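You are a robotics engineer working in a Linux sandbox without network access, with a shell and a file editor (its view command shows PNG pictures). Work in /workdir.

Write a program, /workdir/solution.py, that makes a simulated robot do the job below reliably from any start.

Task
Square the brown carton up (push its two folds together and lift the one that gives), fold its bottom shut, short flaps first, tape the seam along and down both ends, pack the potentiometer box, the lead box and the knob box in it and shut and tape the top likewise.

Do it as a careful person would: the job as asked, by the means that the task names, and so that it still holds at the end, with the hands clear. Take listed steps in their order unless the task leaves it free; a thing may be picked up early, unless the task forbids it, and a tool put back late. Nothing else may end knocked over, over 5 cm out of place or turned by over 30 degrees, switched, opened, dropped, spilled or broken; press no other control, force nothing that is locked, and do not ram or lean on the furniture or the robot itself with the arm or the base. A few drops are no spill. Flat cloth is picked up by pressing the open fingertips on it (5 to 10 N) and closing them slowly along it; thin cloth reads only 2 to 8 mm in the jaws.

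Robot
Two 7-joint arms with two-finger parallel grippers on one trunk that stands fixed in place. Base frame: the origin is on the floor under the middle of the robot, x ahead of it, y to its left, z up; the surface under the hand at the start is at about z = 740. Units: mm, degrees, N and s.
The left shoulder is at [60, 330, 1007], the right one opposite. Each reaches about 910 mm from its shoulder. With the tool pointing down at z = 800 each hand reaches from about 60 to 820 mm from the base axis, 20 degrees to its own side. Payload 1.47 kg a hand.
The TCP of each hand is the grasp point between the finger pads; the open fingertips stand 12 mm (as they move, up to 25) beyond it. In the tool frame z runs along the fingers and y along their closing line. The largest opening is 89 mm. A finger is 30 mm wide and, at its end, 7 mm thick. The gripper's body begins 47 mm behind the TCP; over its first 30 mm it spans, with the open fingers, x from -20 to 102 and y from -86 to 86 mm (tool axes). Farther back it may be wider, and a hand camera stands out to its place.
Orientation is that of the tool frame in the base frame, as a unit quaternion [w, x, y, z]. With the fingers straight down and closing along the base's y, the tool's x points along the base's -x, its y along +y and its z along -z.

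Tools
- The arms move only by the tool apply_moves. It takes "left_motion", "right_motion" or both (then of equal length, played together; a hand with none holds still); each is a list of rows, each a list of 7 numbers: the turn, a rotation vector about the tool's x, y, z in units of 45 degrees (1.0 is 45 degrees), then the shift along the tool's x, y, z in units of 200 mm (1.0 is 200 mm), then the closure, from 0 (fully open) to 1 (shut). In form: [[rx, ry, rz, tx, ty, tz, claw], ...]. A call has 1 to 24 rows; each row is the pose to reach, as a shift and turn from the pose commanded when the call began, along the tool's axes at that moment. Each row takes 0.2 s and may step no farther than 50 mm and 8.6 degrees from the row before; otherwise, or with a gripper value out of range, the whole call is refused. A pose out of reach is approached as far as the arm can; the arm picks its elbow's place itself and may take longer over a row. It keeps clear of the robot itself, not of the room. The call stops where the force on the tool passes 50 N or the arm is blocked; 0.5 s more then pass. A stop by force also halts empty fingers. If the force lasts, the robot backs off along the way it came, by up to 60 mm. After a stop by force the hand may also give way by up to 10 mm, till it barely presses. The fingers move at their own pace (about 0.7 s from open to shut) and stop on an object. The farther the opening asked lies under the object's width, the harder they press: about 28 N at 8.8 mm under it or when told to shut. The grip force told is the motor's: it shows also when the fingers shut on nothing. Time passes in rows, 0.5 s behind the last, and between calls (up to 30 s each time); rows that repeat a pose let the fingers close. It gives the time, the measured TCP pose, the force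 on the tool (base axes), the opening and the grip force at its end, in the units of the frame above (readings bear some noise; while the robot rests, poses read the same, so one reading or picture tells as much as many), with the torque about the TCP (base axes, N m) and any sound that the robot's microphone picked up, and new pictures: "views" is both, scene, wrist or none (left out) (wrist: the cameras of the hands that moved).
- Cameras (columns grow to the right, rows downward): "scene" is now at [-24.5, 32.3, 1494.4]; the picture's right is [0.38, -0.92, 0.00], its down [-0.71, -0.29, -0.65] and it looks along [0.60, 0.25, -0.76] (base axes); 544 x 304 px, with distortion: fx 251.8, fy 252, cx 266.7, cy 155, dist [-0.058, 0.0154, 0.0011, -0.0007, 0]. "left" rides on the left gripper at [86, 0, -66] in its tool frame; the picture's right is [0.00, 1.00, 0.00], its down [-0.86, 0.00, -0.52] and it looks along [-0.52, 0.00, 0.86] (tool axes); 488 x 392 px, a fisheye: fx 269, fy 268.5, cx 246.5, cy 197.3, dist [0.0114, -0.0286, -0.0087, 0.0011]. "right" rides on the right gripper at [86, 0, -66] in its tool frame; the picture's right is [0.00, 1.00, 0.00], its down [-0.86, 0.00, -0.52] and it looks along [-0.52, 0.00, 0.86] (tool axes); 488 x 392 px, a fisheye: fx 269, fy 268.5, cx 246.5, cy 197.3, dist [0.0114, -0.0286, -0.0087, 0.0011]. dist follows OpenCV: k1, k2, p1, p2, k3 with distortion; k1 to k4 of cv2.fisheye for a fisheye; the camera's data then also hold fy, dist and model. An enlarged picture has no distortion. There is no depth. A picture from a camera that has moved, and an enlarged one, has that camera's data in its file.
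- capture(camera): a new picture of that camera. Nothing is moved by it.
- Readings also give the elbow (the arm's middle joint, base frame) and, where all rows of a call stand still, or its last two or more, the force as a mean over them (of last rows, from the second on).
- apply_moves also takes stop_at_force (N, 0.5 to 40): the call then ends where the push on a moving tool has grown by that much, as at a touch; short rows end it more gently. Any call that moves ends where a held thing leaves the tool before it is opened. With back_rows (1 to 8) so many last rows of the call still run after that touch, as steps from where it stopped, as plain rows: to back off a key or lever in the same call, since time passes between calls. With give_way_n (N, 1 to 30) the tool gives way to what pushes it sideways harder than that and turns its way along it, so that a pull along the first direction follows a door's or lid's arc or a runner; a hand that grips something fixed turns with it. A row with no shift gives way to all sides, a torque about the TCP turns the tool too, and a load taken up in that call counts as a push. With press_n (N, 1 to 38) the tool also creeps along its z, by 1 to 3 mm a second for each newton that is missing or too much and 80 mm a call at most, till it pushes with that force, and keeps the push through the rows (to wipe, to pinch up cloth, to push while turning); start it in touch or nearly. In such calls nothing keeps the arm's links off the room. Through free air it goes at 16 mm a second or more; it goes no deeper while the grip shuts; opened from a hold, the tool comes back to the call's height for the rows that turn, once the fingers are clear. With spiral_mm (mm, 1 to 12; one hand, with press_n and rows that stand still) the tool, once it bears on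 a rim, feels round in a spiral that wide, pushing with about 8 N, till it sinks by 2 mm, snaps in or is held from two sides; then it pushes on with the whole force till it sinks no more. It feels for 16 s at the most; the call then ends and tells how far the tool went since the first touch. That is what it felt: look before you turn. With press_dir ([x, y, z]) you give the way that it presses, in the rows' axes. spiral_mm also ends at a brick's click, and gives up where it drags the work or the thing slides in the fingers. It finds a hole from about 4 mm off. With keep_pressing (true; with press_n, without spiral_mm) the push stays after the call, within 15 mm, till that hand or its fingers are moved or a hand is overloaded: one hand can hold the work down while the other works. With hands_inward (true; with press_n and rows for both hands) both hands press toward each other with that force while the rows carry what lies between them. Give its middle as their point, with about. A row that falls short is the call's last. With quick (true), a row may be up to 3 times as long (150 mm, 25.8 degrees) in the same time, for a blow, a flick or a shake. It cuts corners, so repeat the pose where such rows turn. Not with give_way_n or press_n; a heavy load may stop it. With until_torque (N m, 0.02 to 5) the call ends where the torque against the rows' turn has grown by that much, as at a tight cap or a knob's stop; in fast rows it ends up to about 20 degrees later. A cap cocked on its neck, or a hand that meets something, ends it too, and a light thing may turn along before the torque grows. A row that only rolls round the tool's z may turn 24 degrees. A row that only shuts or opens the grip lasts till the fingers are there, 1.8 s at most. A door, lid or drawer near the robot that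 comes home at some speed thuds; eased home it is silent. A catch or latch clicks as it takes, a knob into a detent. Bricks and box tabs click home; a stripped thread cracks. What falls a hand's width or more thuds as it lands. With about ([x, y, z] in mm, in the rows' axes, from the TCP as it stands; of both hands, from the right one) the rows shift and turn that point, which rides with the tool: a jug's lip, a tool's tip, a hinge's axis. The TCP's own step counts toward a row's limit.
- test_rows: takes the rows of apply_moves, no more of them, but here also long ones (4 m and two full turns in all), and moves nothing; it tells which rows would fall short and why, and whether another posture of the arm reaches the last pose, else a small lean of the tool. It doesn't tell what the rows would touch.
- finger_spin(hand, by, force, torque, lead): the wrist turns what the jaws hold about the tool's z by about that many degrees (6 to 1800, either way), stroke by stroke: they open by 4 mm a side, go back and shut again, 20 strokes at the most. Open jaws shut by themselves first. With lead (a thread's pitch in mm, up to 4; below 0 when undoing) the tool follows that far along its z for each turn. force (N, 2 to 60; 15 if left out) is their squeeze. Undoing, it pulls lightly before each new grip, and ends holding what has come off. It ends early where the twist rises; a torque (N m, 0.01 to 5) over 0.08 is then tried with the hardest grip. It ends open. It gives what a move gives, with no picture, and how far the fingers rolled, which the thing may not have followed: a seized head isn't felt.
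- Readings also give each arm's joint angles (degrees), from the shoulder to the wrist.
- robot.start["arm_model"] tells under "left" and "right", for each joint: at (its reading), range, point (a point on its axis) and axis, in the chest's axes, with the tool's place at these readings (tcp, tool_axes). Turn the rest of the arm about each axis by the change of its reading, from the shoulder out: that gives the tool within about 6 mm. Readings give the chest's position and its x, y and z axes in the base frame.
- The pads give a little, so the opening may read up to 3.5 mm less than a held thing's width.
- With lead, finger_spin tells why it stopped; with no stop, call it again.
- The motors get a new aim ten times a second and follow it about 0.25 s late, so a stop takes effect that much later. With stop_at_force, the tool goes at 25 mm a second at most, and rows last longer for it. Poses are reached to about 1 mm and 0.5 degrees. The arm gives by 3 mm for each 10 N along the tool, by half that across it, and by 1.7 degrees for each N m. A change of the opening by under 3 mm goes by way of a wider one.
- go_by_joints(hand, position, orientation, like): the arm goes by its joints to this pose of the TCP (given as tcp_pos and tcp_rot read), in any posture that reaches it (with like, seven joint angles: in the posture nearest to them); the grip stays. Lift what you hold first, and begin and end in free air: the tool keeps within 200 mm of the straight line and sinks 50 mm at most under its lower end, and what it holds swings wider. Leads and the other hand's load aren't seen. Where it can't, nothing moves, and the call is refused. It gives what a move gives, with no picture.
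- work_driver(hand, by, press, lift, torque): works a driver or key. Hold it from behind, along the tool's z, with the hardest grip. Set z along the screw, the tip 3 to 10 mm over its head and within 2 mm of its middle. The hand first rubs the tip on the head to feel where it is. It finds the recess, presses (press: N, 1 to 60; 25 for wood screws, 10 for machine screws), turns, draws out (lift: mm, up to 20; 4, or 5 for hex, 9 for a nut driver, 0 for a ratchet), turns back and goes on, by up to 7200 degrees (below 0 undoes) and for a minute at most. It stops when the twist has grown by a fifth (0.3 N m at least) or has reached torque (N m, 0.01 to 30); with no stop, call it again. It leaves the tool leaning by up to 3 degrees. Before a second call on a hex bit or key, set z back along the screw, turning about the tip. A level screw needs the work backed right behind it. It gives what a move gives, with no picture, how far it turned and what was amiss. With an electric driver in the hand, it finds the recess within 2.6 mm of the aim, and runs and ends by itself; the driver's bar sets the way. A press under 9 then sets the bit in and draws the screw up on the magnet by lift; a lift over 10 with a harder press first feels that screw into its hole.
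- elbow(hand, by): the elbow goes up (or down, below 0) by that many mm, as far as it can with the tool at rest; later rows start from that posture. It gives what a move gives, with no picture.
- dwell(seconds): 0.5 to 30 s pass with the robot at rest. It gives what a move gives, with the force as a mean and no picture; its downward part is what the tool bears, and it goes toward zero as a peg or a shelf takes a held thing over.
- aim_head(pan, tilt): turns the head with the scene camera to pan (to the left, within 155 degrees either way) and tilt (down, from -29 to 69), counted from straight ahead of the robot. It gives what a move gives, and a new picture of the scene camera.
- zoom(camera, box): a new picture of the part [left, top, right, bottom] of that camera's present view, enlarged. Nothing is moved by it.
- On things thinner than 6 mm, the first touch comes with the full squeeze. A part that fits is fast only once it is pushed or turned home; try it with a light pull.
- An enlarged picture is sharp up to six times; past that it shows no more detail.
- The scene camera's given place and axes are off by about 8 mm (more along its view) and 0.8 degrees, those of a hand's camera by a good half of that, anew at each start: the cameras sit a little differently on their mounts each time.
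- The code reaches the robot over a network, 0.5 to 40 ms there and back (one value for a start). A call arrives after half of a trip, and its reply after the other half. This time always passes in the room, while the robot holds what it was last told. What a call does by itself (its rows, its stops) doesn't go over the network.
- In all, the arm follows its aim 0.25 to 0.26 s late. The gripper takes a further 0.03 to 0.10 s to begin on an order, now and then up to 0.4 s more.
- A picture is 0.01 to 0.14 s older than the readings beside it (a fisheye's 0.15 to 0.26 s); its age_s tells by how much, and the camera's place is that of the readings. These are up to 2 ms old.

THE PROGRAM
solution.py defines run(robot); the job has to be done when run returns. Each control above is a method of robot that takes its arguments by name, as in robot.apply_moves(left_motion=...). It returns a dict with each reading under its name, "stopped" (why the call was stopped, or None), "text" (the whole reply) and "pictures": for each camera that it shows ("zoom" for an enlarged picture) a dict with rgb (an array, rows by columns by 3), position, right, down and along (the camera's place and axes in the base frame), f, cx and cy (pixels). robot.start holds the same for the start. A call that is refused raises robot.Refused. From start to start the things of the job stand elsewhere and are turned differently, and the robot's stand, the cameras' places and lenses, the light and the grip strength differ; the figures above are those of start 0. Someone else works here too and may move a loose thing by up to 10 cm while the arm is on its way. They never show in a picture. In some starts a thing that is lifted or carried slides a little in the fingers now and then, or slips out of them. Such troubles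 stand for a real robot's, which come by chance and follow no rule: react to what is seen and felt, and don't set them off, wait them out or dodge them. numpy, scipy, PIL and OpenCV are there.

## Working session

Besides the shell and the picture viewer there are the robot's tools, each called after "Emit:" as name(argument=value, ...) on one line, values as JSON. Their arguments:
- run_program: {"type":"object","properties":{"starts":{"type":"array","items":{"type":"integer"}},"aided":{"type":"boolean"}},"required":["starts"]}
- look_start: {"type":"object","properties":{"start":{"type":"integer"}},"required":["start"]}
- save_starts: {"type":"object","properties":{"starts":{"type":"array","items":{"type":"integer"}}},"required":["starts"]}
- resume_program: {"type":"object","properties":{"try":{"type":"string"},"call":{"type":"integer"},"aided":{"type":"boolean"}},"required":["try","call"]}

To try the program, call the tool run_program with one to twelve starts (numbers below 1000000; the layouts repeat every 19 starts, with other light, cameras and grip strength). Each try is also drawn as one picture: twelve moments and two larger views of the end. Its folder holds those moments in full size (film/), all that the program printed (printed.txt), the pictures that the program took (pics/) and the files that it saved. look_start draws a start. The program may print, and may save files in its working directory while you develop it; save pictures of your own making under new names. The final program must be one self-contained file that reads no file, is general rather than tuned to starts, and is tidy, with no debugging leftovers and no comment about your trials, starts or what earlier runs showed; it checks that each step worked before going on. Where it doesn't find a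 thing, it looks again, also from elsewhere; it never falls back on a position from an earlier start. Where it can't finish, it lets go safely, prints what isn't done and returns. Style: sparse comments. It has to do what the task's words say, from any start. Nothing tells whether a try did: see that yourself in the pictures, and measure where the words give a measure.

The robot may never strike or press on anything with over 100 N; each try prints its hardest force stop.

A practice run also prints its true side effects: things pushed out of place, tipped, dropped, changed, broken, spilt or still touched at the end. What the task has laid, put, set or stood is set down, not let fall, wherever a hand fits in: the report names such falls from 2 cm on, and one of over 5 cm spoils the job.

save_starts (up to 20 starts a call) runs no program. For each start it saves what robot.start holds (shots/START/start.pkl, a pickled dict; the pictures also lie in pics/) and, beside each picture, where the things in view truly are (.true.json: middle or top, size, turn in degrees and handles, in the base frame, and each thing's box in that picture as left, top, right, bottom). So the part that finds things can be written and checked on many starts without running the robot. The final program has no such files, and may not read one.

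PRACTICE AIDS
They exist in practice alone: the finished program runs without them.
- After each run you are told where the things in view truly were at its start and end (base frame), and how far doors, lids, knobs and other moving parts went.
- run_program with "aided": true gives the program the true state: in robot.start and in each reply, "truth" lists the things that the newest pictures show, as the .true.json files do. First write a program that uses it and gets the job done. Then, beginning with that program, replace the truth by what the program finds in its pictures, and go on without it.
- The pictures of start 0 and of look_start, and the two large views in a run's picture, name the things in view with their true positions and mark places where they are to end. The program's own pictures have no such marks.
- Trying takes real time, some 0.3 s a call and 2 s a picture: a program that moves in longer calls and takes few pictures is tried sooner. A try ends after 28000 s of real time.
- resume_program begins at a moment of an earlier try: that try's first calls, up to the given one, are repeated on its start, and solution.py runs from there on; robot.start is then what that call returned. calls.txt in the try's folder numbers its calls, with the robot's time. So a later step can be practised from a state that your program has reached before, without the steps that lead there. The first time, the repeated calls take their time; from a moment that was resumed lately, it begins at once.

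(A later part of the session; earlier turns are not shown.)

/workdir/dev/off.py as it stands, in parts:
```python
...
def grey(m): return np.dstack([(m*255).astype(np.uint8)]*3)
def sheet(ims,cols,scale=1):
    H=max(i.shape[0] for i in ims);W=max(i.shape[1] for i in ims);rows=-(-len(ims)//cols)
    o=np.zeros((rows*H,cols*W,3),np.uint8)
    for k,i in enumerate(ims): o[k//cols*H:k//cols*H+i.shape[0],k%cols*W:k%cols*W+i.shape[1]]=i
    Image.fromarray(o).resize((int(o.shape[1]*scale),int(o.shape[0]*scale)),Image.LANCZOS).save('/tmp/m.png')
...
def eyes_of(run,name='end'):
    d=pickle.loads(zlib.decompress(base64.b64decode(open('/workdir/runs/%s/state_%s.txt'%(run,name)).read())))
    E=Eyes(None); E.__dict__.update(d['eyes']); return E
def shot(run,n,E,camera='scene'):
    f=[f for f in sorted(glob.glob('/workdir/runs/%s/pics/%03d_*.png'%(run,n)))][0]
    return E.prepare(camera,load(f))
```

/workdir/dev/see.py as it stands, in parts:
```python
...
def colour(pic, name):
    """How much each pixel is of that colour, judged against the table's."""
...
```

```bash
cd /workdir; cat dev/job.py
```

```text
def side_grip(point, n, d, width=60, lean=26):
    """Pose that lays the edges of both fingertips on a wall with outward normal n, coming along d."""
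    R = tool(math.cos(math.radians(lean)) * d - math.sin(math.radians(lean)) * n, n)
    return point - R @ [-15, 0, tip(width)], R, closure(width)


def leaning(side, out, along=np.zeros(3)):
    """Fingers down with the camera towards side, the hand leaning that way by out degrees."""
    return tool(-Z - math.tan(math.radians(out)) * side - along, side)


def on_flap(hinge, n, angle, r, R, off=0.0):
    """Pose of a shut hand whose tip bears, from the side n, on a flap that is folded away by angle."""
    a = math.radians(angle)
    e, m = math.cos(a) * Z - math.sin(a) * n, math.sin(a) * Z + math.cos(a) * n
    return hinge + r * e + (off + 1.75 + np.abs(m @ R) @ [15, 7, 0]) * m - tip(0) * R[:, 2], R, 1.0


def long_flap(angle, splay=None, up=0.0):
    """Both hands on the long flaps; with splay, clear of flaps that stand out by that angle."""
    off = 0.0 if splay is None else 76 * math.sin(math.radians(splay)) + 18
    up += 0.0 if splay is None else 76 * math.cos(math.radians(splay)) - 86
    return {h: on_flap(77 * s * Y + (51 + up) * Z, s * Y, angle, np.interp(angle, [0, 60, 90], [68, 52, 46]), leaning(s * Y, 27), off)
            for h, s in SIDE.items()}


def on_tips(point, R, width):
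    """Pose with the middle between the fingertips over point and their lowest edge at its height."""
    return point + (np.abs(R[2]) @ [15, width / 2 + 7, 0]) * Z - tip(width) * R[:, 2], R, closure(width)


def box_grip(height):
    return np.array([-10, 0, height + 2.0]), leaning(X, -10)


def rolling_at(roller, phi):
    """The gun's frame with its roller there and its handle raised by phi from pointing at the robot."""
    axes = turn(Y, phi) @ np.column_stack([X, Z, -Y])
    return roller - axes @ ROLLER, axes


def give(phi):
    """How far the held gun's roller yields to a force, in mm a newton."""
    axes = rolling_at(ROLLER, phi)[1]
    return axes @ np.diag([0.4, 2.2, 0]) @ axes.T


def moved(waypoint, by):
    return (waypoint[0] + by, *waypoint[1:])


def beside(pose, y):
    return np.r_[framed(frame_at(pose), (y * Y,))[0][:2], pose[2]]


def both(*poses):
    return {h: [pose[h] for pose in poses] for h in HANDS}


def alike(a, b, within):
    return np.abs(np.subtract(a, b)[:3] * [1, 1, 2]).max() < within


OUTWARD = {h: tool(-Z, s * Y) for h, s in SIDE.items()}
READY = {h: np.array([450, 270 * s, 1220.0]) for h, s in SIDE.items()}
ON_FLAPS, ON_END, ON_BOTTOM = 126.0, 113.7, 53.0
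TAIL = 12
HAND = np.vstack([block((77, 108), (-13, 13), (-66,)), block((-15, 15), (-84, 84), (-60,)), block((-54,), (-15, 15), (-100,))])
ROLLER, BLADE = np.array([141.8, -51.5, 29]), np.array([129.3, -24.8, 29])
# the gun's frame in the hand's: held aslant, its handle's end bears on the gripper and can't sink
GRIP = leaning(X, -48).T @ [55, 17, -29] + 6 * Z, leaning(X, -48).T
ON_SHOW = rolling_at(np.array([500, -230, 900]), 80)
GUN_WAY = [(np.array([470, -330, 850.0]), tool(X - 0.7 * Z, X)), (np.array([470, -330, 1080.0]), tool(-Z, X)),
           (np.array([500, -300, 1080.0]), tool(-Z, -Y))]


class Job:
    def __init__(self, robot):
        self.arms = Arms(robot)
        self.eyes = Eyes(self.arms)
        self.carton = self.shape = self.place = self.gun = self.held = self.shown = self.box = None
        self.proud = self.astray = self.laid = False
        self.opening, self.skew, self.middle, self.flaps = 3.0, 0.0, ON_FLAPS, np.zeros(4)

    def attempt(self, step, *args, tries=3):
        for n in range(tries):
            try:
                if n:
                    self.withdraw()
                return step(*args)
            except Failed as error:
                trouble = error
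                print(f"Trouble: {trouble}")
                where(self)
        self.withdraw()
        raise trouble

    def withdraw(self):
        """Takes both hands clear of the work, and sets down what they hold."""
        A = self.arms
        if self.held is not None and A.width("right") < 15:
            self.release_gun()
        try:
            A.back_out(*HANDS)
        except Failed:
            A.shift(40 * Z, *HANDS, mm=5, stop_at_force=15)
        if self.box is not None and 30 < A.width("left") < 56:
            self.put_box()
        if self.held is not None and A.width("right") < 30:
            self.stand_back("left")
            self.put_gun()
        self.box = self.held = self.shown = None
        self.stand_back()

    def stand_back(self, *hands):
        A = self.arms
        hands = [h for h in hands or HANDS if np.linalg.norm(A.pos(h) - READY[h]) > 20]
        if hands:
            A.forget(*hands)
            A.move(**{h: [(A.cmd[h][0] + np.clip(HIGH - A.cmd[h][0][2], 0, 40) * Z,), (*overhead(A.cmd[h]), 0.0)] for h in hands})
        for h in hands[::-1]:
            A.jump_upright(h, READY[h], OUTWARD[h], 135 if h == "left" else 15)

    def see(self, what, hue, model, guess, spread=(), **kw):
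        values = self.eyes.find(hue, model, guess, spread, **kw)
        if values is None:
            raise Failed(f"the {what} can't be seen as expected")
        note(self, what, values)
        return values

    def see_carton(self, model, angles=(), spread=(), **kw):
        """Measures the carton's place and the model's angles, and gives these."""
        values = self.see("carton", "brown", model, np.r_[self.carton, angles], spread, **kw)
        self.carton, self.shape = values[:3], model(*values[3:])
        return values[3:]

    def see_standing(self, spread=5):
        """Measures the standing carton and its near, far, left and right upper flaps' angles."""
        self.carton[2] = wrapped(self.carton[2], 180)
        values = self.see_carton(standing_model(self.middle), np.r_[self.skew, self.flaps], np.r_[3, np.ones(4) * spread])
        self.skew, self.flaps = values[0], values[1:]

    def unmoved(self, hue, model, pose, cameras):
        for camera in cameras:
            values, share = self.eyes.measure(hue, model, pose, camera=camera)
            note(self, "unmoved? %s %.2f" % (camera, share), values - pose)
            if share > 0.25 and alike(values, pose, 6 if camera == "scene" else 10):
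                return True
        return False

    def approach(self, paths, height=0.0):
        """Takes the hands to the second waypoints of paths by the carton, anew if it is moved meanwhile; gives its frame."""
        A, steady = self.arms, False
        for _ in range(4):
            before, F = self.carton, frame_at(self.carton, height)
            for h, path in paths.items():
                A.prepare(h, from_above([framed(F, w) for w in path]))
            A.hover(frame=F, **{h: path[:2] for h, path in paths.items()})
            if steady or self.unmoved("brown", lambda: self.shape, before, ("scene", *paths)):
                return F
            A.move(frame=F, **{h: path[:1] for h, path in paths.items()})
            self.stand_back(*paths)
            self.see_carton(lambda: self.shape)
            steady = alike(before, self.carton, 5)
        raise Failed("the carton doesn't stay in its place")

    def survey(self):
        A, E = self.arms, self.eyes
        A.jump_upright("right", READY["right"], OUTWARD["right"], 15)
        # the left elbow swings over with the hand well inward, clear of the wall
        for first in (-45, 135):
            A.jump_upright("left", np.array([420, 90, 1150.0]), OUTWARD["left"], first)
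        self.stand_back()
        A.call("aim_head", pan=0, tilt=52)
        for camera in ("scene", *HANDS):
            E.look(camera)
        for shift in (0, 50, -40):
            spots = {"left": ([440, 130, 890], [400, 75, 1000]), "right": ([420, -250, 880], [380, -75, 1000])}
            shown = {h: [(p + shift * X, tool([0.3, -s, -0.9], [0.7, s, 0]), 0.0) for p in spots[h]] for h, s in SIDE.items()}
            for h in HANDS:
                A.prepare(h, from_above(shown[h]))
            views = []
            for k in range(2):
                A.move(**{h: [shown[h][k]] * 3 for h in HANDS})
                views += [(E.close_up(E.tips(h), 40), E.tips(h)) for h in HANDS]
            A.move(**{h: [(np.array([500, 190 * s, 980.0]), OUTWARD[h])] * 3 for h, s in SIDE.items()})
            for h in HANDS:
                E.calibrate(h, [(E.look(h), E.tips(h))])
            self.stand_back()
            if E.calibrate("scene", views):
                break
        else:
            raise Failed("the head's camera doesn't show the fingers")
        note(self, "cameras", np.r_[E.error["scene"], E.error["left"], E.error["right"]])
        self.carton = (480, 0, 0)
        self.see_carton(flat_model, turns=range(-80, 91, 5), known=False)
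        self.carton = beside(self.carton, 76)
        self.gun = self.see("tape gun", "gun", gun_model, (520, -350, 0), turns=range(-180, 180, 10), known=False)
        self.place = Room(E.look()).work_place()
        note(self, "place", self.place)

    def make_room(self):
        """Slides the flat carton under the fingertips till there is room beside its folds."""
        A = self.arms
        for _ in range(2):
            goal = Room(self.eyes.look()).squaring_pose(self.carton, self.place)
            if np.allclose(goal, self.carton):
                return
            note(self, "slide to", goal)

            def over(height):
                return {h: on_tips([0, 125 * s, 11 + height], OUTWARD[h], 60) for h, s in SIDE.items()}
            F = self.approach(both(over(125), over(45)))
            A.move(frame=F, **both(over(5)), mm=12)
            depth = -1.5
            while depth < 9 and min(A.force(h)[2] for h in HANDS) < 5:
                depth += 1.5
                A.move(frame=F, **both(*[over(-depth)] * 3))
            state(self, "pressed")
            way = [frame_at(self.carton + (goal - self.carton) * t) for t in np.linspace(0, 1, 6)]
            A.move(**{h: [framed(step, w) for step in way] for h, w in over(-depth).items()}, mm=10, deg=2.5)
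            state(self, "slid")
            A.shift(40 * Z, *HANDS)
            self.stand_back()
            self.carton = goal
            self.see_carton(flat_model)

    def pop_open(self):
        """Pushes the folds together and lifts the right one, which gives."""
        A = self.arms
        corner, claw = np.array([-15, 0, tip(70)]), closure(70)

        def left(y, z, lean=4):
            R = turn(X, -lean) @ OUTWARD["left"]
            return np.array([0, y, z]) - R @ corner, R, claw

        def right(point):
            R = turn(X, -6) @ OUTWARD["right"]
            return point - R @ corner, R, claw
        F = self.approach({"left": [left(193, 160), left(193, 75), left(189, 9, 14), left(197, 100, 14)], "right": [right([0, -193, z]) for z in (160, 75, 0)]})
        A.hover(frame=F, left=[left(193, 15)], right=[right([0, -193, 13.5])], mm=15, stop_at_force=12)
        A.move(frame=F, left=[left(193, 3), left(189, 3)], right=[right([0, -193, 1.5]), right([0, -173, 1.5])], mm=4)
        state(self, "pushed")
        A.move(frame=F, right=[right([0, y, z]) for y, z in ((-173, 21.5), (-149, 21.5), (-169, 31.5))], mm=4)
        state(self, "popped")
        hinge = np.array([0, -32, -6])
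        angles = np.linspace(20, 75, 12)
        A.move(frame=F, right=[right(hinge + 144 * rise(a)) for a in angles],
               left=[left(189, np.interp(a, [20, 75], [3, 9]), np.interp(a, [20, 75], [4, 14])) for a in angles])
        state(self, "75")
        A.move(frame=F, right=[right(hinge + 150 * rise(a)) for a in (65, 55, 45, 40)] + [right(hinge + 150 * rise(40) + [0, -30, 40])])
        A.move(frame=F, left=[left(197, 12, 14), left(197, 100, 14)])
        self.carton, self.opening = beside(self.carton, 77), 25.0

    def overfold(self, start, seconds):
        """Hooks the upper right fold and holds the walls well past square, since they spring back."""
        A = self.arms
        H, slide = turn(X, 15) @ tool(-Z, X), 80 if start < 45 else 0

        def slid(a):
            return -slide * ramp(a, 42, 86) * Y

        def hook(a, down, y=0.0):
            return np.array([0, y - 109, 3 - down]) + 150 * rise(a) + slid(a) - H @ [0, 30, tip(60)], H, closure(60)

        def stop(a, off=0.0, up=0.0):
            R = turn(X, -np.interp(a, [50, 88], [14, 25])) @ OUTWARD["left"]
            return np.array([0, 112 + off, np.interp(a, [50, 88], [9, 26]) + up]) + slid(a) - R @ [-15, 0, tip(70)], R, closure(70)
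        if start < 70:
            F = self.approach({"left": [stop(20, 8, 140), stop(20, 8, 40), stop(20), stop(88), stop(88, 120, 220)],
                               "right": [hook(start, -140, -16), hook(start, -45, -16), hook(88, 8), hook(134, 19)]})
            A.move(frame=F, left=[stop(20, 8), stop(20, 2)], right=[hook(start, 9, -14)], mm=10)
            angles = np.linspace(start, 88, 16)
            A.move(frame=F, left=[stop(a) for a in angles], right=[hook(a, 8, np.interp(a, [30, 60], [9, 3])) for a in angles])
            state(self, "88")
            A.move(frame=F, right=[hook(88, 17)], mm=3)
            A.move(frame=F, left=[stop(88, 25, 40), stop(88, 120, 220)])
            self.stand_back("left")
        else:
            F = self.approach({"right": [hook(start, -120, -12), hook(start, -30, -12), hook(134, 19)]})
            A.move(frame=F, right=[hook(start, 6, -10), hook(start, 8), hook(88, 17)], mm=5)
        state(self, "press")
        A.play(frame=F, right=[hook(a, 19) for a in np.linspace(90, 134, 12)], stop_at_force=25)
        A.call("dwell", seconds=seconds)
        state(self, "peak")
        A.move(frame=F, right=[hook(a, 12) for a in np.linspace(130, 91, 8)] + [hook(91, 12), hook(91, -40)], mm=12)
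        self.carton, self.opening = beside(self.carton, -slide), 90.0

    def see_tube(self):
        """Measures the lying carton and how far it is opened."""
        for angle in (self.opening, 25, 88, 55, 3):
            values = self.eyes.find("brown", tube_model, np.r_[self.carton, angle], [25])
            if values is not None:
                note(self, "carton", values)
                self.carton, self.opening, self.shape = values[:3], values[3], tube_model(values[3])
                return
        raise Failed("the lying carton can't be seen as expected")

    def square(self):
        for _ in range(7):
            self.see_tube()
            if abs(self.opening - 90.5) < 4:
                return
            if self.opening < 12:
                self.carton = beside(self.carton, -76)
                self.see_carton(flat_model)
                self.make_room()
                self.pop_open()
            else:
                self.overfold(self.opening, 20 if self.opening < 80 else 10)
            self.stand_back()
        raise Failed("the carton doesn't stay square")

    def carry(self, height, n, half, d, path):
        """Squeezes the carton at that height between the walls that face n (in its frame), and takes it
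        through the (grip's middle, turn) waypoints that path gives for its frame onto the table."""
        A = self.arms

        def grips(gap, at=np.zeros(3), Q=np.eye(3)):
            return {h: side_grip(at + Q @ n * s * (half + gap), Q @ n * s, Q @ d) for h, s in SIDE.items()}

        def squeeze():
            return (A.force("left") - A.force("right")) @ F[1] @ n / 2

        def away(at, Q):
            return grips(40, at + 45 * Z - 45 * Q @ d, Q)
        F = frame_at(self.carton, height)
        ahead = [(F[1].T @ (at - F[0]), F[1].T @ Q) for at, Q in path(*F)]
        F = self.approach(both(grips(45, 100 * Z), grips(24), *[grips(0, *w) for w in ahead], away(*ahead[-1])), height)
        gap = 0.0
        A.move(frame=F, **both(*[grips(gap)] * 3), mm=5)
        while squeeze() < 8.5:
            gap -= np.clip((10.5 - squeeze()) / 2.2, 1, 4)
            if gap < -14:
                raise Failed("the carton isn't between the hands")
            A.move(frame=F, **both(*[grips(gap)] * 3))
        state(self, "squeezed %.1f" % gap)
        *way, (at, Q) = path(*F)
        A.move(**both(*[grips(gap, *w) for w in way], grips(gap, at + 10 * Z, Q)), mm=20)
        state(self, "carried")
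        A.play(**both(grips(gap, at - 7 * Z, Q)), mm=1.5, stop_at_force=3)
        state(self, "set %.1f" % (A.pos("left")[2] - grips(gap, at, Q)["left"][0][2]))
        A.move(**both(grips(4, at, Q), grips(22, at, Q)), mm=6)
        A.forget(*HANDS)
        A.move(**both(away(at, Q)))
        self.stand_back()

    def tip_over(self, half, heights, x):
        """Turns the carton a quarter turn, its near side up; heights are its middle's before, between and after."""
        self.see_carton(lambda: self.shape)
        end = np.array([x, 20, TABLE + heights[2]])

        def path(start, axes):
            yaw, way = rotvec(axes)[2], [(start + 20 * Z, axes)]
            for t in np.linspace(0, 1, 13)[1:]:
                at = start + (end - start) * t
                at[2] = max(at[2] + 20, TABLE + np.interp(t, [0, 0.25, 0.8, 1], np.repeat(heights, [1, 2, 1])))
                way.append((at, turn(Z, yaw * (1 - t)) @ turn(Y, 90 * t)))
            return way + [(end, way[-1][1])]
        self.carry(heights[0], Y, half, turn(Y, -35) @ -Z, path)
        self.carton = np.r_[end[:2], 0]

    def straighten(self, slack=12):
        """Turns the standing carton till its seam points at the robot, and sets it on the work place."""
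        for _ in range(5):
            self.see_standing((3, 3, 12, 12))
            yaw = self.carton[2]
            if abs(yaw) < slack / 3 and np.abs(self.carton[:2] - self.place).max() < slack:
                return
            n, half, by, place = Y, 78.7, -yaw, self.place
            if abs(yaw) > 52:
                n, half, by, place = np.sign(yaw) * X, 113.7, np.sign(yaw) * 43 - yaw, (490, 15)
            end = np.r_[place, TABLE + self.middle + 10]

            def path(start, axes):
                way = [(start + (end - start) * t + 12 * Z, turn(Z, by * t) @ axes) for t in np.linspace(0, 1, 7)]
                return way + [(end, way[-1][1])]
            self.carry(self.middle + 10, n, half, -Z, path)
            self.carton = np.r_[place, yaw + by]
        raise Failed("the carton doesn't stand straight")

    def stand_up(self):
        self.attempt(self.tip_over, 113.7, (78.7, 163, ON_FLAPS), 475)
        self.carton[2] = 90
        self.attempt(self.straighten)

    def turn_over(self):
        self.attempt(self.tip_over, 78.7, (ON_FLAPS, 182, ON_END), 490)
        self.shape = lying_model()
        self.attempt(self.tip_over, 78.7, (ON_END, 138, ON_BOTTOM + 8), 495)
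        self.middle, self.flaps = ON_BOTTOM, np.zeros(4)
        self.attempt(self.straighten)
```

```bash
cd /workdir; cat dev/job2.py dev/run.py
```

```text
    def fold_short(self, deepest):
        """Bends the short upper flaps in by deepest; they spring back to little over half of that."""
        A = self.arms
        self.see_standing()

        def at(a, off=0.0, up=0.0):
            lean = np.interp(a, [110, 165], [0.1, 0])
            return {h: on_flap(112 * s * X + (47 + up) * Z, s * X, a, np.interp(a, [0, 90], [64, 53]),
                               tool((0.12 + lean - lean * s) * X - 0.12 * s * Y - Z, s * X), off) for h, s in SIDE.items()}
        clear = {h: moved(w, 60 * SIDE[h] * Y + 20 * Z) for h, w in at(0, 0, 45).items()}
        F = self.approach(both(at(0, 18, 45), at(0, 18, 28), at(90), at(deepest), clear), self.middle)
        A.move(frame=F, **both(at(0, 15), *[at(a) for a in np.arange(0, 111, 10)]), stop_at_force=20)
        self.flaps[:2] = 0.55 * deepest
        A.play(frame=F, **both(*[at(a) for a in np.linspace(112, deepest, 9)]), stop_at_force=10)
        state(self, "short"); snap(self)
        A.call("dwell", seconds=3)
        A.move(frame=F, **both(*[at(a) for a in np.linspace(deepest - 10, 0.5 * deepest, 7)], at(0.5 * deepest, 0, 30), at(0, 0, 45), clear))
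        self.stand_back()
        self.see_standing((12, 12, 5, 5))
        if self.flaps[:2].min() < 40:
            raise Failed("the short flaps aren't folded")

    def fold_long(self):
        """Folds the long flaps, which spring back to about half-way. They jam on the edges of short flaps that
        stand proud, so such flaps are held down, first by a hand and then by the first long flap."""
        A = self.arms
        self.see_standing((1, 1, 15, 15))
        in_turn, self.proud = self.proud, True
        by_hand = in_turn and self.flaps[2:].max() < 25
        start = [long_flap(0, max(-self.flaps[2:].min(), 0), up) for up in (65, 42, 0)]
        arc = both(start[2], *[long_flap(a) for a in np.linspace(0, 98, 14)], long_flap(98))
        paths = both(*start, long_flap(90), long_flap(0, 15, 65))
        hold = [on_tips([0, 36, z], leaning(Y, 6), 89) for z in (190, 140, 85, 43)]
        if by_hand:
            paths["left"] = [*hold, hold[0], *paths["left"]]
        F = self.approach(paths, self.middle)
        if by_hand:
            A.move(frame=F, left=hold[2:], mm=15, stop_at_force=20)
            A.move(frame=F, right=arc["right"], stop_at_force=18)
            state(self, "tucked"); snap(self)
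            A.move(frame=F, left=hold[2::-1] + paths["left"][5:7], mm=30)
            A.move(frame=F, left=arc["left"], stop_at_force=18)
        elif in_turn:
            for h in HANDS[::1 if self.flaps[2] > self.flaps[3] else -1]:
                A.move(frame=F, **{h: arc[h]}, stop_at_force=18)
        else:
            A.move(frame=F, **arc, stop_at_force=16)
        self.flaps[:] = 90, 90, 45, 45
        state(self, "long"); snap(self)
        A.move(frame=F, **both(*[long_flap(a) for a in (80, 70, 60, 50, 40)], long_flap(0, 15, 65)))
        self.stand_back()
        self.see_standing((1, 1, 15, 15))
        if self.flaps[2:].min() < 28:
            raise Failed("the long flaps aren't folded")

    def shut(self, deepest):
        self.attempt(self.fold_short, deepest)
        self.proud = deepest < 150
        self.attempt(self.fold_long, tries=4)

    def hand_for(self, gun):
        """The right hand's pose that puts the held gun at a frame."""
        origin, axes = self.held or GRIP
        R = gun[1] @ axes.T
        return gun[0] - R @ origin, R

    def see_gun(self):
        return self.see("tape gun", "gun", gun_model, self.gun, turns=range(-180, 180, 10))

    def grip_gun(self):
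        A = self.arms
        for _ in range(4):
            self.stand_back()
            gun = self.see_gun()
            p, R = self.hand_for(frame_at(gun))
            A.prepare("right", [(p + 120 * Z, R), (p, R), (p + 70 * Z, R), *GUN_WAY, self.hand_for(ON_SHOW)], wrist=-50)
            A.hover(right=[(p + 45 * Z, R, closure(60))])
            if self.unmoved("gun", gun_model, gun, ("right", "scene")):
                A.move(right=[(p, R)], mm=5, stop_at_force=10)
                A.move(right=[(p, R, 1.0)] * 2)
                state(self, "gripped")
                if abs(A.width("right") - 22) < 4:
                    self.held = GRIP
                    if not self.astray and not alike(gun, self.gun, 25):
                        self.gun = gun
                    return
                A.move(right=[(p, R, closure(60))] * 2)
            A.move(right=[(p + 130 * Z,)])
        raise Failed("the tape gun can't be gripped")

    def pick_gun(self):
        A = self.arms
        self.grip_gun()
        self.astray = True
        p = A.cmd["right"][0]
        A.move(right=[(p + 30 * Z,)], mm=10, holding=True)
        A.move(right=[(p + 70 * Z,), *GUN_WAY], mm=30, deg=6, holding=True)
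        A.hover(right=[self.hand_for(ON_SHOW)] * 3, mm=30, deg=6, holding=True)
        A.forget("right")
        self.shown = A.joints("right")
        self.check_grip()

    def check_grip(self):
        """Measures how the gun has slid and turned between the pads."""
        A, E = self.arms, self.eyes

        def held(v):
            return turn(Y, v[2]) @ GRIP[0] + GRIP[1] @ [v[0], 0, v[1]], turn(Y, v[2]) @ GRIP[1]

        def solids(v):
            origin, axes = framed(A.pose("right"), held(v))[:2]
            return [s @ axes.T + origin for s in gun_model()]
        pic = E.close_up(solids([0, 0, 0]), 40)
        values, share = fit([colour(pic, "gun")], lambda v: [[project(pic, s) for s in solids(v)]], np.zeros(3), [10, 3, 4], REACHES)
        note_grip(self, pic, solids(values), values, share, held(values))
        if share > 0.15:
            self.held = held(values)

    def put_gun(self):
        A = self.arms
        p, R = self.hand_for(frame_at(self.gun))
        if self.shown is not None:
            A.move(right=[self.hand_for(ON_SHOW)], mm=30, deg=6, holding=True)
            A.jump("right", *self.hand_for(ON_SHOW), self.shown)
            A.move(right=GUN_WAY[::-1], mm=30, deg=6, holding=True)
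        A.hover(right=[(p + 70 * Z, R), (p + 25 * Z,)], mm=30, deg=6, holding=True)
        A.play(right=[(p - 10 * Z, R)], mm=3, stop_at_force=4, holding=True)
        state(self, "gun down %.1f" % (A.pos("right") - p)[2])
        self.release_gun()

    def release_gun(self):
        A = self.arms
        self.held = self.shown = None
        A.sync("right")
        p, R = A.cmd["right"]
        A.move(right=[(p, R, closure(60))] * 3 + [(p + 40 * Z,), (p + np.clip(HIGH - p[2], 40, 150) * Z,)], mm=20)
        A.jump_upright("right", READY["right"], OUTWARD["right"], 15)

    def return_gun(self):
        """Sees to it that the gun lies where it was taken from."""
        for _ in range(3):
            if self.held is not None:
                self.put_gun()
            if alike(self.see_gun(), self.gun, 20):
                self.astray = False
                return
            self.grip_gun()
            self.arms.shift(30 * Z, "right", mm=10, holding=True)
        raise Failed("the tape gun isn't back in its place")

    def lay_tape(self):
        """Rolls the tape up the far wall, along the seam and down the near wall."""
        A = self.arms
        self.straighten(18)
        self.pick_gun()
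        lean, upright, rest = leaning(X, -35), tool(-Z, X), self.flaps[2:].min()

        def hold(a, press=0.0):
            return on_tips([-60, 0, 53 + 54 * math.cos(math.radians(a)) - press], lean, min(154 - 108 * math.sin(math.radians(a)), 89))

        def back(x, y, z):
            return np.array([x + 15, y, z + tip(89)]), upright, 0.0
        aside = [moved(hold(90), [-15, 0, 40]), moved(hold(90), [-15, 150, 90])]
        behind = [back(60, 170, 150), back(122, 120, 110), back(122, 0, 90), back(122, 0, 10)]
        F = self.approach({"left": [moved(hold(rest), 90 * Z), moved(hold(rest), 30 * Z), hold(90), *aside]}, self.middle)
        A.move(frame=F, left=[moved(hold(rest), 10 * Z), *[hold(a) for a in np.linspace(rest, 90, 6)], hold(90, 5)], mm=8, stop_at_force=25)
        state(self, "held"); snap(self)
        run = TapeRun(self, F)
        try:
            run.come_in()
            run.roll((113.7, -TAIL, 0, 3, 88))
            for z in (-TAIL, 0, 22, 42):
                run.roll((113.7, z, 0, 5, 88))
            run.roll((113.7, 48.8, 0, 5, 88), (113.7, 48.8, 30, 5, 87), (110, 52.8, 60, 5, 86), (110, 52.8, 90, 6, 85), (100, 52.8, 90, 6, 84))
            for x in (85, 60, 35):
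                run.roll((x, 52.8, 90, 7, 82))
            if "rip" not in A.heard:
                raise Failed("no tape comes off the roll")
            self.flaps[:] = 90
            A.move(frame=F, left=aside)
            self.stand_back("left")
            for x, phi in ((10, 74), (-15, 64), (-40, 54), (-65, 46), (-85, 42)):
                run.roll((x, 52.8, 90, 6, phi))
            A.prepare("left", from_above([framed(F, w) for w in behind]))
            A.hover(frame=F, left=behind[:3])
            A.move(frame=F, left=[behind[3], back(114, 0, 10)], mm=10)
            state(self, "backed"); snap(self)
            run.offset[0] = 3
            run.roll((-100, 52.8, 90, 4.5, 42))
            run.roll((-110, 52.8, 90, 4, 42), (-110, 52.8, 120, 4, 42), (-113.7, 48.8, 150, 4, 42), (-113.7, 48.8, 180, 4, 42), (-113.7, 42, 180, 4.5, 42))
            for z in (28, 10):
                run.roll((-113.7, z, 180, 4.5, 42))
            self.laid = True
            run.finish()
        finally:
            run.leave()
        A.back_out("left")
        self.stand_back("left")
        self.put_gun()

    def tape(self):
        if not self.laid:
            self.lay_tape()
        self.laid = False
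        self.see_standing((1, 1, 10, 10))
        if self.flaps[2:].min() < 80:
            raise Failed("the tape doesn't hold the flaps down")
        pic, F = self.eyes.close_up(placed(lambda: self.shape, self.carton), 10), frame_at(self.carton, self.middle)
        for part, line in (("seam", np.linspace([-100, 0, 53], [100, 0, 53], 21)), ("near wall", np.linspace([-114, 0, 12], [-114, 0, 38], 6))):
            tints = [sample(pic["tint"], project(pic, (line + y * Y) @ F[1].T + F[0])[None])[0, :, :2].sum(1) for y in (-48, -8, 8, 48)]
            contrast = np.minimum(tints[1] - tints[0], tints[2] - tints[3])
            note(self, "tape on " + part, [contrast.min() * 10, np.median(contrast) * 10])
            if np.mean(contrast > 0.15) < 0.8:
                raise Failed(f"the tape can't be seen all along the {part}")

    def seal(self):
        try:
            self.attempt(self.tape, tries=6)
        finally:
            self.attempt(self.return_gun)


class TapeRun:
    """Guides the held gun's roller over the carton by feel. A station is x, z, the face's normal, the push and the handle's angle."""

    def __init__(self, job, frame):
        self.job, self.arms, self.frame = job, job.arms, frame
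        self.offset, self.free, self.at = np.zeros(3), np.zeros(3), None

    def pose(self, x, z, facing, push, phi):
        n = turn(Y, -facing) @ X
        return self.job.hand_for(rolling_at([x, 0, z] + 12 * n - push * give(phi) @ n + self.offset, phi))

    def come_in(self):
        A, F, show = self.arms, self.frame, self.job.hand_for(ON_SHOW)
        way = [moved(self.pose(90, 90, 0, 0, 72), -120 * Y), self.pose(126, 75, 0, 0, 76), self.pose(126, 25, 0, 0, 86), self.pose(126, -TAIL, 0, 0, 88)]
        ahead = [self.pose(*s) for s in ((110, 53, 90, 6, 85), (-85, 53, 90, 6, 42), (-114, 45, 180, 4, 42), (-114, -TAIL, 180, 4, 42),
                                         (-125, -TAIL, 180, 0, 60), (-135, 100, 180, 0, 60))]
        A.prepare("right", [show, *[framed(F, w) for w in way + ahead], show])
        A.hover(frame=F, right=way[:2], mm=30, deg=6, holding=True)
        self.at = 126, 25, 0, 0, 86
        A.hover(frame=F, right=way[2:], mm=15, deg=4, holding=True)
        A.call("dwell", seconds=1)
        self.free, A.heard = A.force("right"), ""

    def roll(self, *stations):
        A = self.arms
        x, z, facing, push, phi = self.at = stations[-1]
        n = turn(Y, -facing) @ X
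        for _ in range(5):
            A.move(frame=self.frame, right=[self.pose(*s) for s in (*stations, self.at)], mm=5, deg=3, holding=True, stop_at_force=20)
            felt, stations = (A.force("right") - self.free) @ self.frame[1] @ n, [self.at]
            self.offset += np.clip(0.8 * (felt - push) * (n @ give(phi) @ n), -4, 4) * n
            note_roll(self.job, x, z, facing, felt, self.offset, self.free)
            if felt > push - 1.7:
                return
        raise Failed("the roller doesn't meet the carton")

    def finish(self):
        """Rolls on as far as the arm has room by its shoulder, then tilts the blade into the tape."""
        A, end = self.arms, 10
        try:
            for z in (-2, -TAIL):
                self.roll((-113.7, z, 180, 4.5, 42))
                end = z
        except Slipped:
            raise
        except Failed as trouble:
            note(self.job, str(trouble), [end])
        A.heard = ""
        for phi in range(46, 67, 4):
            blade = (rolling_at(np.zeros(3), phi)[1] @ (BLADE - ROLLER))[0]
            self.at = -113.7 - max(blade - 12, 0), end, 180, 4, phi
            A.move(frame=self.frame, right=[self.pose(*self.at)] * 2, mm=4, deg=3, holding=True, stop_at_force=10)
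            state(self.job, "tilt %d %s" % (phi, A.heard))
            if "snap" in A.heard:
                return

    def leave(self):
        """Lifts the gun off and over the carton, which also tears an uncut tape on the blade."""
        if self.at is not None:
            x, z, facing, _, phi = self.at
            x, phi = x + 16 * math.cos(math.radians(facing)), np.clip(phi, 58, 76)
            self.arms.move(frame=self.frame, right=[self.pose(x, z + 16 * (facing == 90), facing, 0, phi), self.pose(x, 100, facing, 0, phi)], mm=10, holding=True)
            self.arms.forget("right")


def run(robot):
    job = Job(robot)
    steps = [("finding the things", job.attempt, job.survey),
             ("squaring the carton up", job.attempt, job.square),
             ("standing it on end", job.stand_up),
             ("folding the bottom shut", job.shut, 168),
             ("taping the bottom", job.seal),
             ("turning the carton over", job.turn_over),
             ("packing the three boxes", job.fill),
             ("folding the top shut", job.shut, 112),
             ("taping the top", job.seal)]
    for done, (_, step, *args) in enumerate(steps):
        try:
            step(*args)
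        except Failed as trouble:
            print(f"Stopped, since {trouble}. Not done: {', '.join(name for name, *_ in steps[done:])}.")
            return
    print("The carton is packed and taped.")
```

```bash
cd /workdir; cat dev/job3.py dev/dev.py dev/x.py dev/off.py
```

```text
    def splay(self):
        """Bends the long top flaps outward, so that the hand fits in."""
        A = self.arms
        self.see_standing((5, 5, 15, 15))

        def spread(a, off=0.0, up=0.0):
            return {h: on_flap(77 * s * Y + (51 + up) * Z, -s * Y, a, np.interp(a, [0, 70], [62, 52]), leaning(s * Y, 27), off)
                    for h, s in SIDE.items()}
        F = self.approach(both(spread(0, -50, 110), spread(0, 14, 50), spread(75), spread(35, 0, 90)), ON_BOTTOM)
        A.move(frame=F, **both(spread(0, 14), *[spread(a) for a in np.linspace(0, 75, 11)]), stop_at_force=20)
        state(self, "splayed"); snap(self)
        self.flaps[2:] = -40
        A.call("dwell", seconds=12)
        A.move(frame=F, **both(*[spread(a) for a in (65, 55, 45, 35)], spread(35, 0, 90)))
        self.stand_back()
        self.see_standing((5, 5, 15, 15))
        if self.flaps[2:].max() > -30:
            raise Failed("the top flaps don't stay open")

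    def box_way(self, box, height):
        """The best of the grips on a box, and the way round that it goes into the carton."""
        A, options = self.arms, []
        inward = unit(np.r_[A.chain["left"].point[0][:2] - box[:2], 0])
        for flip in (0, 180):
            B = frame_at(box + [0, 0, flip])
            for lean in (0, 5, 10, 15):
                tilt = turn(B[1][:, 0], -lean * np.sign(inward @ B[1][:, 1]))
                p, R, _ = framed((B[0] + 25 * Z, tilt @ B[1]), moved(box_grip(height), -25 * Z))
                hand = HAND @ R.T + p
                near = np.abs((hand - frame_at(self.carton)[0]) @ frame_at(self.carton)[1])[:, :2] - [115, 140]
                crowding = max(hand[:, 1].max() - max(WALL, box[1] + 70), 0) + max(15 - near.max(1).min(), 0)
                for yaw in (90, -90):
                    inside = framed(frame_at(self.carton + [0, 0, yaw]), box_grip(height))
                    way = [(p + 190 * Z, R), (p, R), (p + 210 * Z, R), moved(inside, 215 * Z), inside]
                    options.append((A.plan("left", from_above(way))[0] + 2 * crowding + 4 * lean, way, yaw))
                if min(option[0] for option in options[-2:]) < 40 + 2 * crowding:
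                    break
        return min(options, key=lambda option: option[0])[1:]

    def shows_inside(self, hue):
        rim = lattice(np.r_[-105:106:3], np.r_[-70:71:3], 100) @ frame_at(self.carton)[1].T + frame_at(self.carton)[0]
        pic = self.eyes.close_up([rim.reshape(-1, 3)], 10, "left")
        note(self, "inside " + hue, [100.0 * float(plan_view(pic, colour(pic, hue), rim).mean())])
        return plan_view(pic, colour(pic, hue), rim).mean() > 0.02

    def grip_box(self, name):
        """Grips a box, and gives its height and the way round that it goes into the carton."""
        A, hue = self.arms, BOXES[name]
        for _ in range(4):
            *box, height = self.see(name, hue, box_model, (500, 300, 0, 46), [5], turns=range(-90, 90, 10), known=False)
            height = 40 if height < 46 else 52
            box = self.see(name, hue, lambda: box_model(height), box)
            way, yaw = self.box_way(box, height)
            above, grip = way[:2]
            A.prepare("left", from_above(way))
            A.hover(left=[(*above, closure(80)), moved(grip, 60 * Z)])
            A.move(left=[moved(grip, 36 * Z)], mm=12)
            if self.unmoved(hue, lambda: box_model(height), box, ("left", "scene")):
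                A.move(left=[grip], mm=5, stop_at_force=8)
                A.move(left=[(*grip, 1.0)] * 2)
                state(self, "gripped")
                if abs(A.width("left") + height - 91) < 4:
                    self.box = grip
                    return height, yaw
                A.move(left=[(*grip, closure(80))] * 2)
            A.move(left=[above])
            self.stand_back()
        raise Failed(f"the {name} can't be gripped")

    def put_box(self):
        """Sets the held box back where it was taken from."""
        A = self.arms
        A.move(left=[moved(self.box, (max(A.pos("left")[2] - self.box[0][2], 30)) * Z), moved(self.box, 30 * Z)], mm=30, holding=True)
        A.play(left=[moved(self.box, -8 * Z)], mm=3, stop_at_force=3, holding=True)
        A.move(left=[(None, None, closure(80))] * 3 + [moved(self.box, 150 * Z)], mm=20)

    def pack(self, name, x, floor):
        """Lays a box across the carton, x from its middle and with its underside floor over the table."""
        A = self.arms
        self.see_standing()
        if self.shows_inside(BOXES[name]):
            return
        height, yaw = self.grip_box(name)

        def inside(share, up):
            return framed(frame_at(self.carton), framed(([share * x, 0, floor + up], turn(Z, yaw)), box_grip(height)))
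        try:
            A.move(left=[moved(self.box, 30 * Z)], mm=10, holding=True)
            A.hover(left=[moved(self.box, 210 * Z), inside(0.8, 215 - floor)], mm=30, holding=True)
            if not self.unmoved("brown", lambda: self.shape, self.carton, ("scene", "left")):
                A.move(left=[(READY["left"] - 100 * Z,)], mm=30, holding=True)
                self.see_standing()
                A.hover(left=[inside(0.8, 215 - floor)], mm=30, holding=True)
        finally:
            A.forget("left")
        A.move(left=[inside(0.8, 65), inside(1, 50), inside(1, 28)], mm=8, stop_at_force=10, holding=True)
        state(self, "in"); peep(self, "left")
        A.play(left=[inside(1, -10)], mm=3, stop_at_force=4, holding=True)
        state(self, "down %.1f" % (A.pos("left") - inside(1, 0)[0])[2])
        A.move(left=[(None, None, closure(99 - height))] * 3 + [inside(1, 35), inside(0.8, 55), inside(0.8, 190 - floor)], mm=15)
        self.box = None
        self.stand_back()
        self.see_standing()
        if not self.shows_inside(BOXES[name]):
            raise Failed(f"the {name} can't be seen in the carton")

    def fill(self):
        self.attempt(self.splay)
        for name, x, floor in zip(BOXES, (36, -38, 0), (7, 7, 47)):
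            self.attempt(self.pack, name, x, floor, tries=5)


def note(job, tag, values):
    T = truth(job.arms) if job.arms.now.get("truth") else {}
    s = ""
    if "carton" in tag and "brown carton" in T and "brown carton back wall" in T:
        a, b = (np.array(T[n]["centre"]) for n in ("brown carton", "brown carton back wall"))
        s = " true %s front %s yaw %s" % ((a + b) / 2, a[:2], T["brown carton"]["yaw"])
    if "carton" in tag:
        s += "".join(" %s=%.0f" % ("".join(w[0] for w in n.split()[2:]), t["now"]) for n, t in sorted(T.items()) if "now" in t and (t["now"] or "wall" in n))
    for n in T:
        if "carton" not in tag and tag in n:
            s = " true %s %s" % (T[n]["centre"], T[n].get("yaw"))
    print("%s %s%s [%.2f]" % (tag, np.round(values, 1).tolist(), s, getattr(job.eyes, "share", 0)))


def state(job, tag):
    A = job.arms
    print("  %s t=%.0f" % (tag, A.now["clock"]), *["%s e%s F%s w%.0f" % (h[0], np.round(A.pos(h) - A.cmd[h][0]).astype(int).tolist(), A.force(h).tolist(), A.width(h)) for h in HANDS])


def where(job):
    import traceback
    print("    at", " ".join("%s:%d" % (f.name, f.lineno) for f in traceback.extract_tb(__import__("sys").exc_info()[2])[1:]), "call", job.count[0]); state(job, "trouble")
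    if job.carton is not None:
        F = frame_at(job.carton)
        print("    hands in carton's frame", *[np.round(F[1].T @ (job.arms.pos(h) - F[0])) for h in HANDS])
    for c in ("scene", *HANDS):
        cv2.imwrite("trouble_%03d_%s.png" % (job.count[0], c), job.arms.call("capture", camera=c)["pictures"][c]["rgb"][..., ::-1])


def peep(job, c):
    cv2.imwrite("peep_%03d_%s.png" % (job.count[0], c), job.arms.call("capture", camera=c)["pictures"][c]["rgb"][..., ::-1])


def dev_run(robot, stages, saved=None):
    import pickle, base64, zlib, traceback
    job = Job(robot)
    job.count = count = [0]
    call = job.arms.call
    def counted(name, **kw):
        count[0] += 1
        return call(name, **kw)
    job.arms.call = counted
    match = job.eyes.match
    def matched(pic, hue, model, *a, **kw):
        v, share = match(pic, hue, model, *a, **kw)
        job.eyes.share = share
        cv2.imwrite("fit_%03d.png" % count[0], overlay(pic, placed(model, v))[..., ::-1])
        return v, share
    job.eyes.match = matched
    if saved:
        d = pickle.loads(zlib.decompress(base64.b64decode(saved)))
        count[0] = d["count"]
        job.__dict__.update(d["job"]); job.eyes.__dict__.update(d["eyes"]); job.arms.__dict__.update(d["arms"])
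    def save(name):
        whole = {"scene": {**{k: v for k, v in job.eyes.whole["scene"].items() if k != "tint"}, "rgb": np.zeros_like(job.eyes.whole["scene"]["rgb"])}} if job.eyes.whole else {}
        d = dict(count=count[0], job={k: v for k, v in job.__dict__.items() if k not in ("arms", "eyes", "save", "count")},
                 eyes=dict(error=job.eyes.error, table=job.eyes.table, whole=whole), arms=dict(cmd=job.arms.cmd, claw=job.arms.claw))
        open("state_%s.txt" % name, "w").write(base64.b64encode(zlib.compress(pickle.dumps(d))).decode())
        print("== %s: call %d t=%.0f" % (name, count[0], job.arms.now["clock"]))
    job.save = save
    try:
        for stage in stages:
            save("%d_%s" % (stages.index(stage) + 4 * (stage == "seal()" and job.middle < 100), re.sub(r"\W+|attempt|job", "", stage)))
            eval(stage if "(job)" in stage else "job." + stage, globals(), dict(job=job))
        save("end")
    except Exception:
        print('FAILED', [l.strip() for l in traceback.format_exc().split('\n') if ', in ' in l][-4:], traceback.format_exc().strip().split('\n')[-1][:300])
        state(job, "failed"); print(job.arms.joints("left"), job.arms.joints("right"))
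        job.arms.call("capture", camera="scene")


def overlay(pic, solids, im=None, col=(0, 255, 0)):
    im = (pic['rgb'] if im is None else im).copy()
    sh = [project(pic, s) for s in solids]; i, j, t, n = outline(sh); c = np.vstack(sh)
    for p in (1 - t) * c[i] + t * c[j]:
        if inside(pic, p, 2): im[int(round(p[1])), int(round(p[0]))] = col
    return im


def truth(A):
    t = A.now.get("truth")
    if isinstance(t, dict):
        t = t.get("things", t)
    return {x["name"]: x for x in t}


def snap(job):
    if job.arms.now.get("truth") is not None:
        job.arms.call("capture", camera="scene")
        note(job, "    carton", [])


def note_grip(job, pic, solids, values, share, held):
    cv2.imwrite("grip_%04d.png" % job.arms.now["clock"], overlay(pic, solids)[..., ::-1])
    s = ""
    g = truth(job.arms).get("red tape gun") if job.arms.now.get("truth") else None
    if g:
        o, G = framed(job.arms.pose("right"), held)[:2]
        s = "centre err %s handle %s" % (np.round(G.T @ (np.array(g["centre"]) - o) - [0, 0, 29], 1), np.round(G.T @ (np.array(g["handles"][0]) - o), 1))
    print("in hand", np.round(values, 1), "%.2f" % share, s)


def note_roll(job, x, z, facing, felt, offset, free):
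    A = job.arms
    print("    roll %.0f %.0f felt %.1f off %s F %s L %s %s" % (x, z, felt, np.round(offset[::2], 1), np.round(A.force("right") - free).astype(int), np.round(A.force("left")).astype(int), " ".join(re.findall(r"heard: (.*)", A.now["text"]))[:30]))


def setm(job):
    job.eyes.look(); job.middle, job.flaps = ON_BOTTOM, np.array([0, 0, -41., -39]); job.see_standing()


def packs(job):
    for name, x, floor in zip(BOXES, (36, -38, 0), (7, 7, 47)):
        job.attempt(job.pack, name, x, floor, tries=5)
exec(open('/workdir/dev/core.py').read()); exec(open('/workdir/dev/kin.py').read()); exec(open('/workdir/dev/see.py').read()); exec(open('/workdir/dev/eyes.py').read()); exec(open('/workdir/dev/dbg.py').read())
import json,glob,pickle
from PIL import Image
def load(path):
    d=json.load(open(path[:-4]+'.json'))
    d={k:(np.array(v) if isinstance(v,list) else v) for k,v in d.items()}
    d['rgb']=np.array(Image.open(path).convert('RGB'))
    return d
def ortho(pic,o,a,b,ra,rb,s):
    us=np.arange(ra[0],ra[1],1/s); vs=np.arange(rb[1],rb[0],-1/s)
    P=o+us[None,:,None]*a+vs[:,None,None]*b
    uv=project(pic,P.reshape(-1,3)).reshape(len(vs),len(us),2).astype(np.float32)
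    im=cv2.remap(pic['rgb'],uv[...,0],uv[...,1],cv2.INTER_CUBIC)
    return im
def grid(im,ra,rb,s,step=10):
    im=im.copy(); g=im.copy()
    for u in range(int(np.ceil(ra[0]/step))*step,int(ra[1]),step):
        x=int((u-ra[0])*s); cv2.line(g,(x,0),(x,im.shape[0]),(0,255,255),1)
        if u%(2*step)==0: cv2.putText(im,str(u),(x,12),0,0.4,(0,0,255),1);cv2.putText(g,str(u),(x,12),0,0.4,(0,0,255),1)
    for v in range(int(np.ceil(rb[0]/step))*step,int(rb[1]),step):
        y=int((rb[1]-v)*s); cv2.line(g,(0,y),(im.shape[1],y),(0,255,255),1)
        if v%(2*step)==0: cv2.putText(im,str(v),(0,y),0,0.4,(0,0,255),1);cv2.putText(g,str(v),(0,y),0,0.4,(0,0,255),1)
    return cv2.addWeighted(im,0.75,g,0.25,0)
def ray(pic,u,v):
    return unit(pic['along']+pic['right']*(u-pic['cx'])/pic['f']+pic['down']*(v-pic['cy'])/pic['f'])
def tri(obs):
    Am=np.zeros((3,3));bb=np.zeros(3)
    for pic,u,v in obs:
        d=ray(pic,u,v);M=np.eye(3)-np.outer(d,d);Am+=M;bb+=M@pic['position']
    return np.linalg.solve(Am,bb)

def overlay(pic,solids,im=None,col=(0,255,0)):
    im=(pic['rgb'] if im is None else im).copy()
    sh=[project(pic,s) for s in solids]; i,j,t,n=outline(sh); c=np.vstack(sh)
    for p in (1-t)*c[i]+t*c[j]:
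        if inside(pic,p): im[int(round(p[1])),int(round(p[0]))]=col
    return im
def grey(m): return np.dstack([(m*255).astype(np.uint8)]*3)
def sheet(ims,cols,scale=1):
    H=max(i.shape[0] for i in ims);W=max(i.shape[1] for i in ims);rows=-(-len(ims)//cols)
    o=np.zeros((rows*H,cols*W,3),np.uint8)
    for k,i in enumerate(ims): o[k//cols*H:k//cols*H+i.shape[0],k%cols*W:k%cols*W+i.shape[1]]=i
    Image.fromarray(o).resize((int(o.shape[1]*scale),int(o.shape[0]*scale)),Image.LANCZOS).save('/tmp/m.png')
import base64,zlib
def eyes_of(run,name='end'):
    d=pickle.loads(zlib.decompress(base64.b64decode(open('/workdir/runs/%s/state_%s.txt'%(run,name)).read())))
    E=Eyes(None); E.__dict__.update(d['eyes']); return E
def shot(run,n,E,camera='scene'):
    f=[f for f in sorted(glob.glob('/workdir/runs/%s/pics/%03d_*.png'%(run,n)))][0]
    return E.prepare(camera,load(f))
```

```bash
cd /workdir; ls runs/055_start3/pics | tail -22 | tr '\n' ' '; cat > /tmp/a.py <<'E'
exec(open('/workdir/dev/off.py').read())
E=eyes_of('055_start3','7_seal')
ims=[]
for n,c in ((621,'scene'),(622,'scene'),(630,'right')):
    try:
        p=shot('055_start3',n,E,c)
    except Exception as e: print(n,e); continue
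    ims+= [p['rgb'],grey(colour(p,'gun'))]
sheet(ims,2,1)
E
python3 /tmp/a.py
```

```text
624_left.json 624_left.png 625_zoom.json 625_zoom.png 626_left.json 626_left.png 627_zoom.json 627_zoom.png 628_right.json 628_right.png 629_right.json 629_right.png 630_zoom.json 630_zoom.png 631_scene.json 631_scene.png 632_left.json 632_left.png 633_right.json 633_right.png 634_scene.json 634_scene.png 
```

```bash
cd /workdir; ls runs/055_start3/pics | grep png | sed -n '608,626p' | tr '\n' ' '; cat > /tmp/a.py <<'E'
exec(open('/workdir/dev/off.py').read())
E=eyes_of('055_start3','7_seal')
ims=[]
for n,c in ((634,'scene'),(621,'scene'),(630,'right')):
    try:
        p=shot('055_start3',n,E,c)
    except Exception as e: print(n,e); continue
    ims+= [p['rgb'],grey(colour(p,'gun'))]
sheet(ims,2,1)
E
python3 /tmp/a.py
```

```text
(no output)
```

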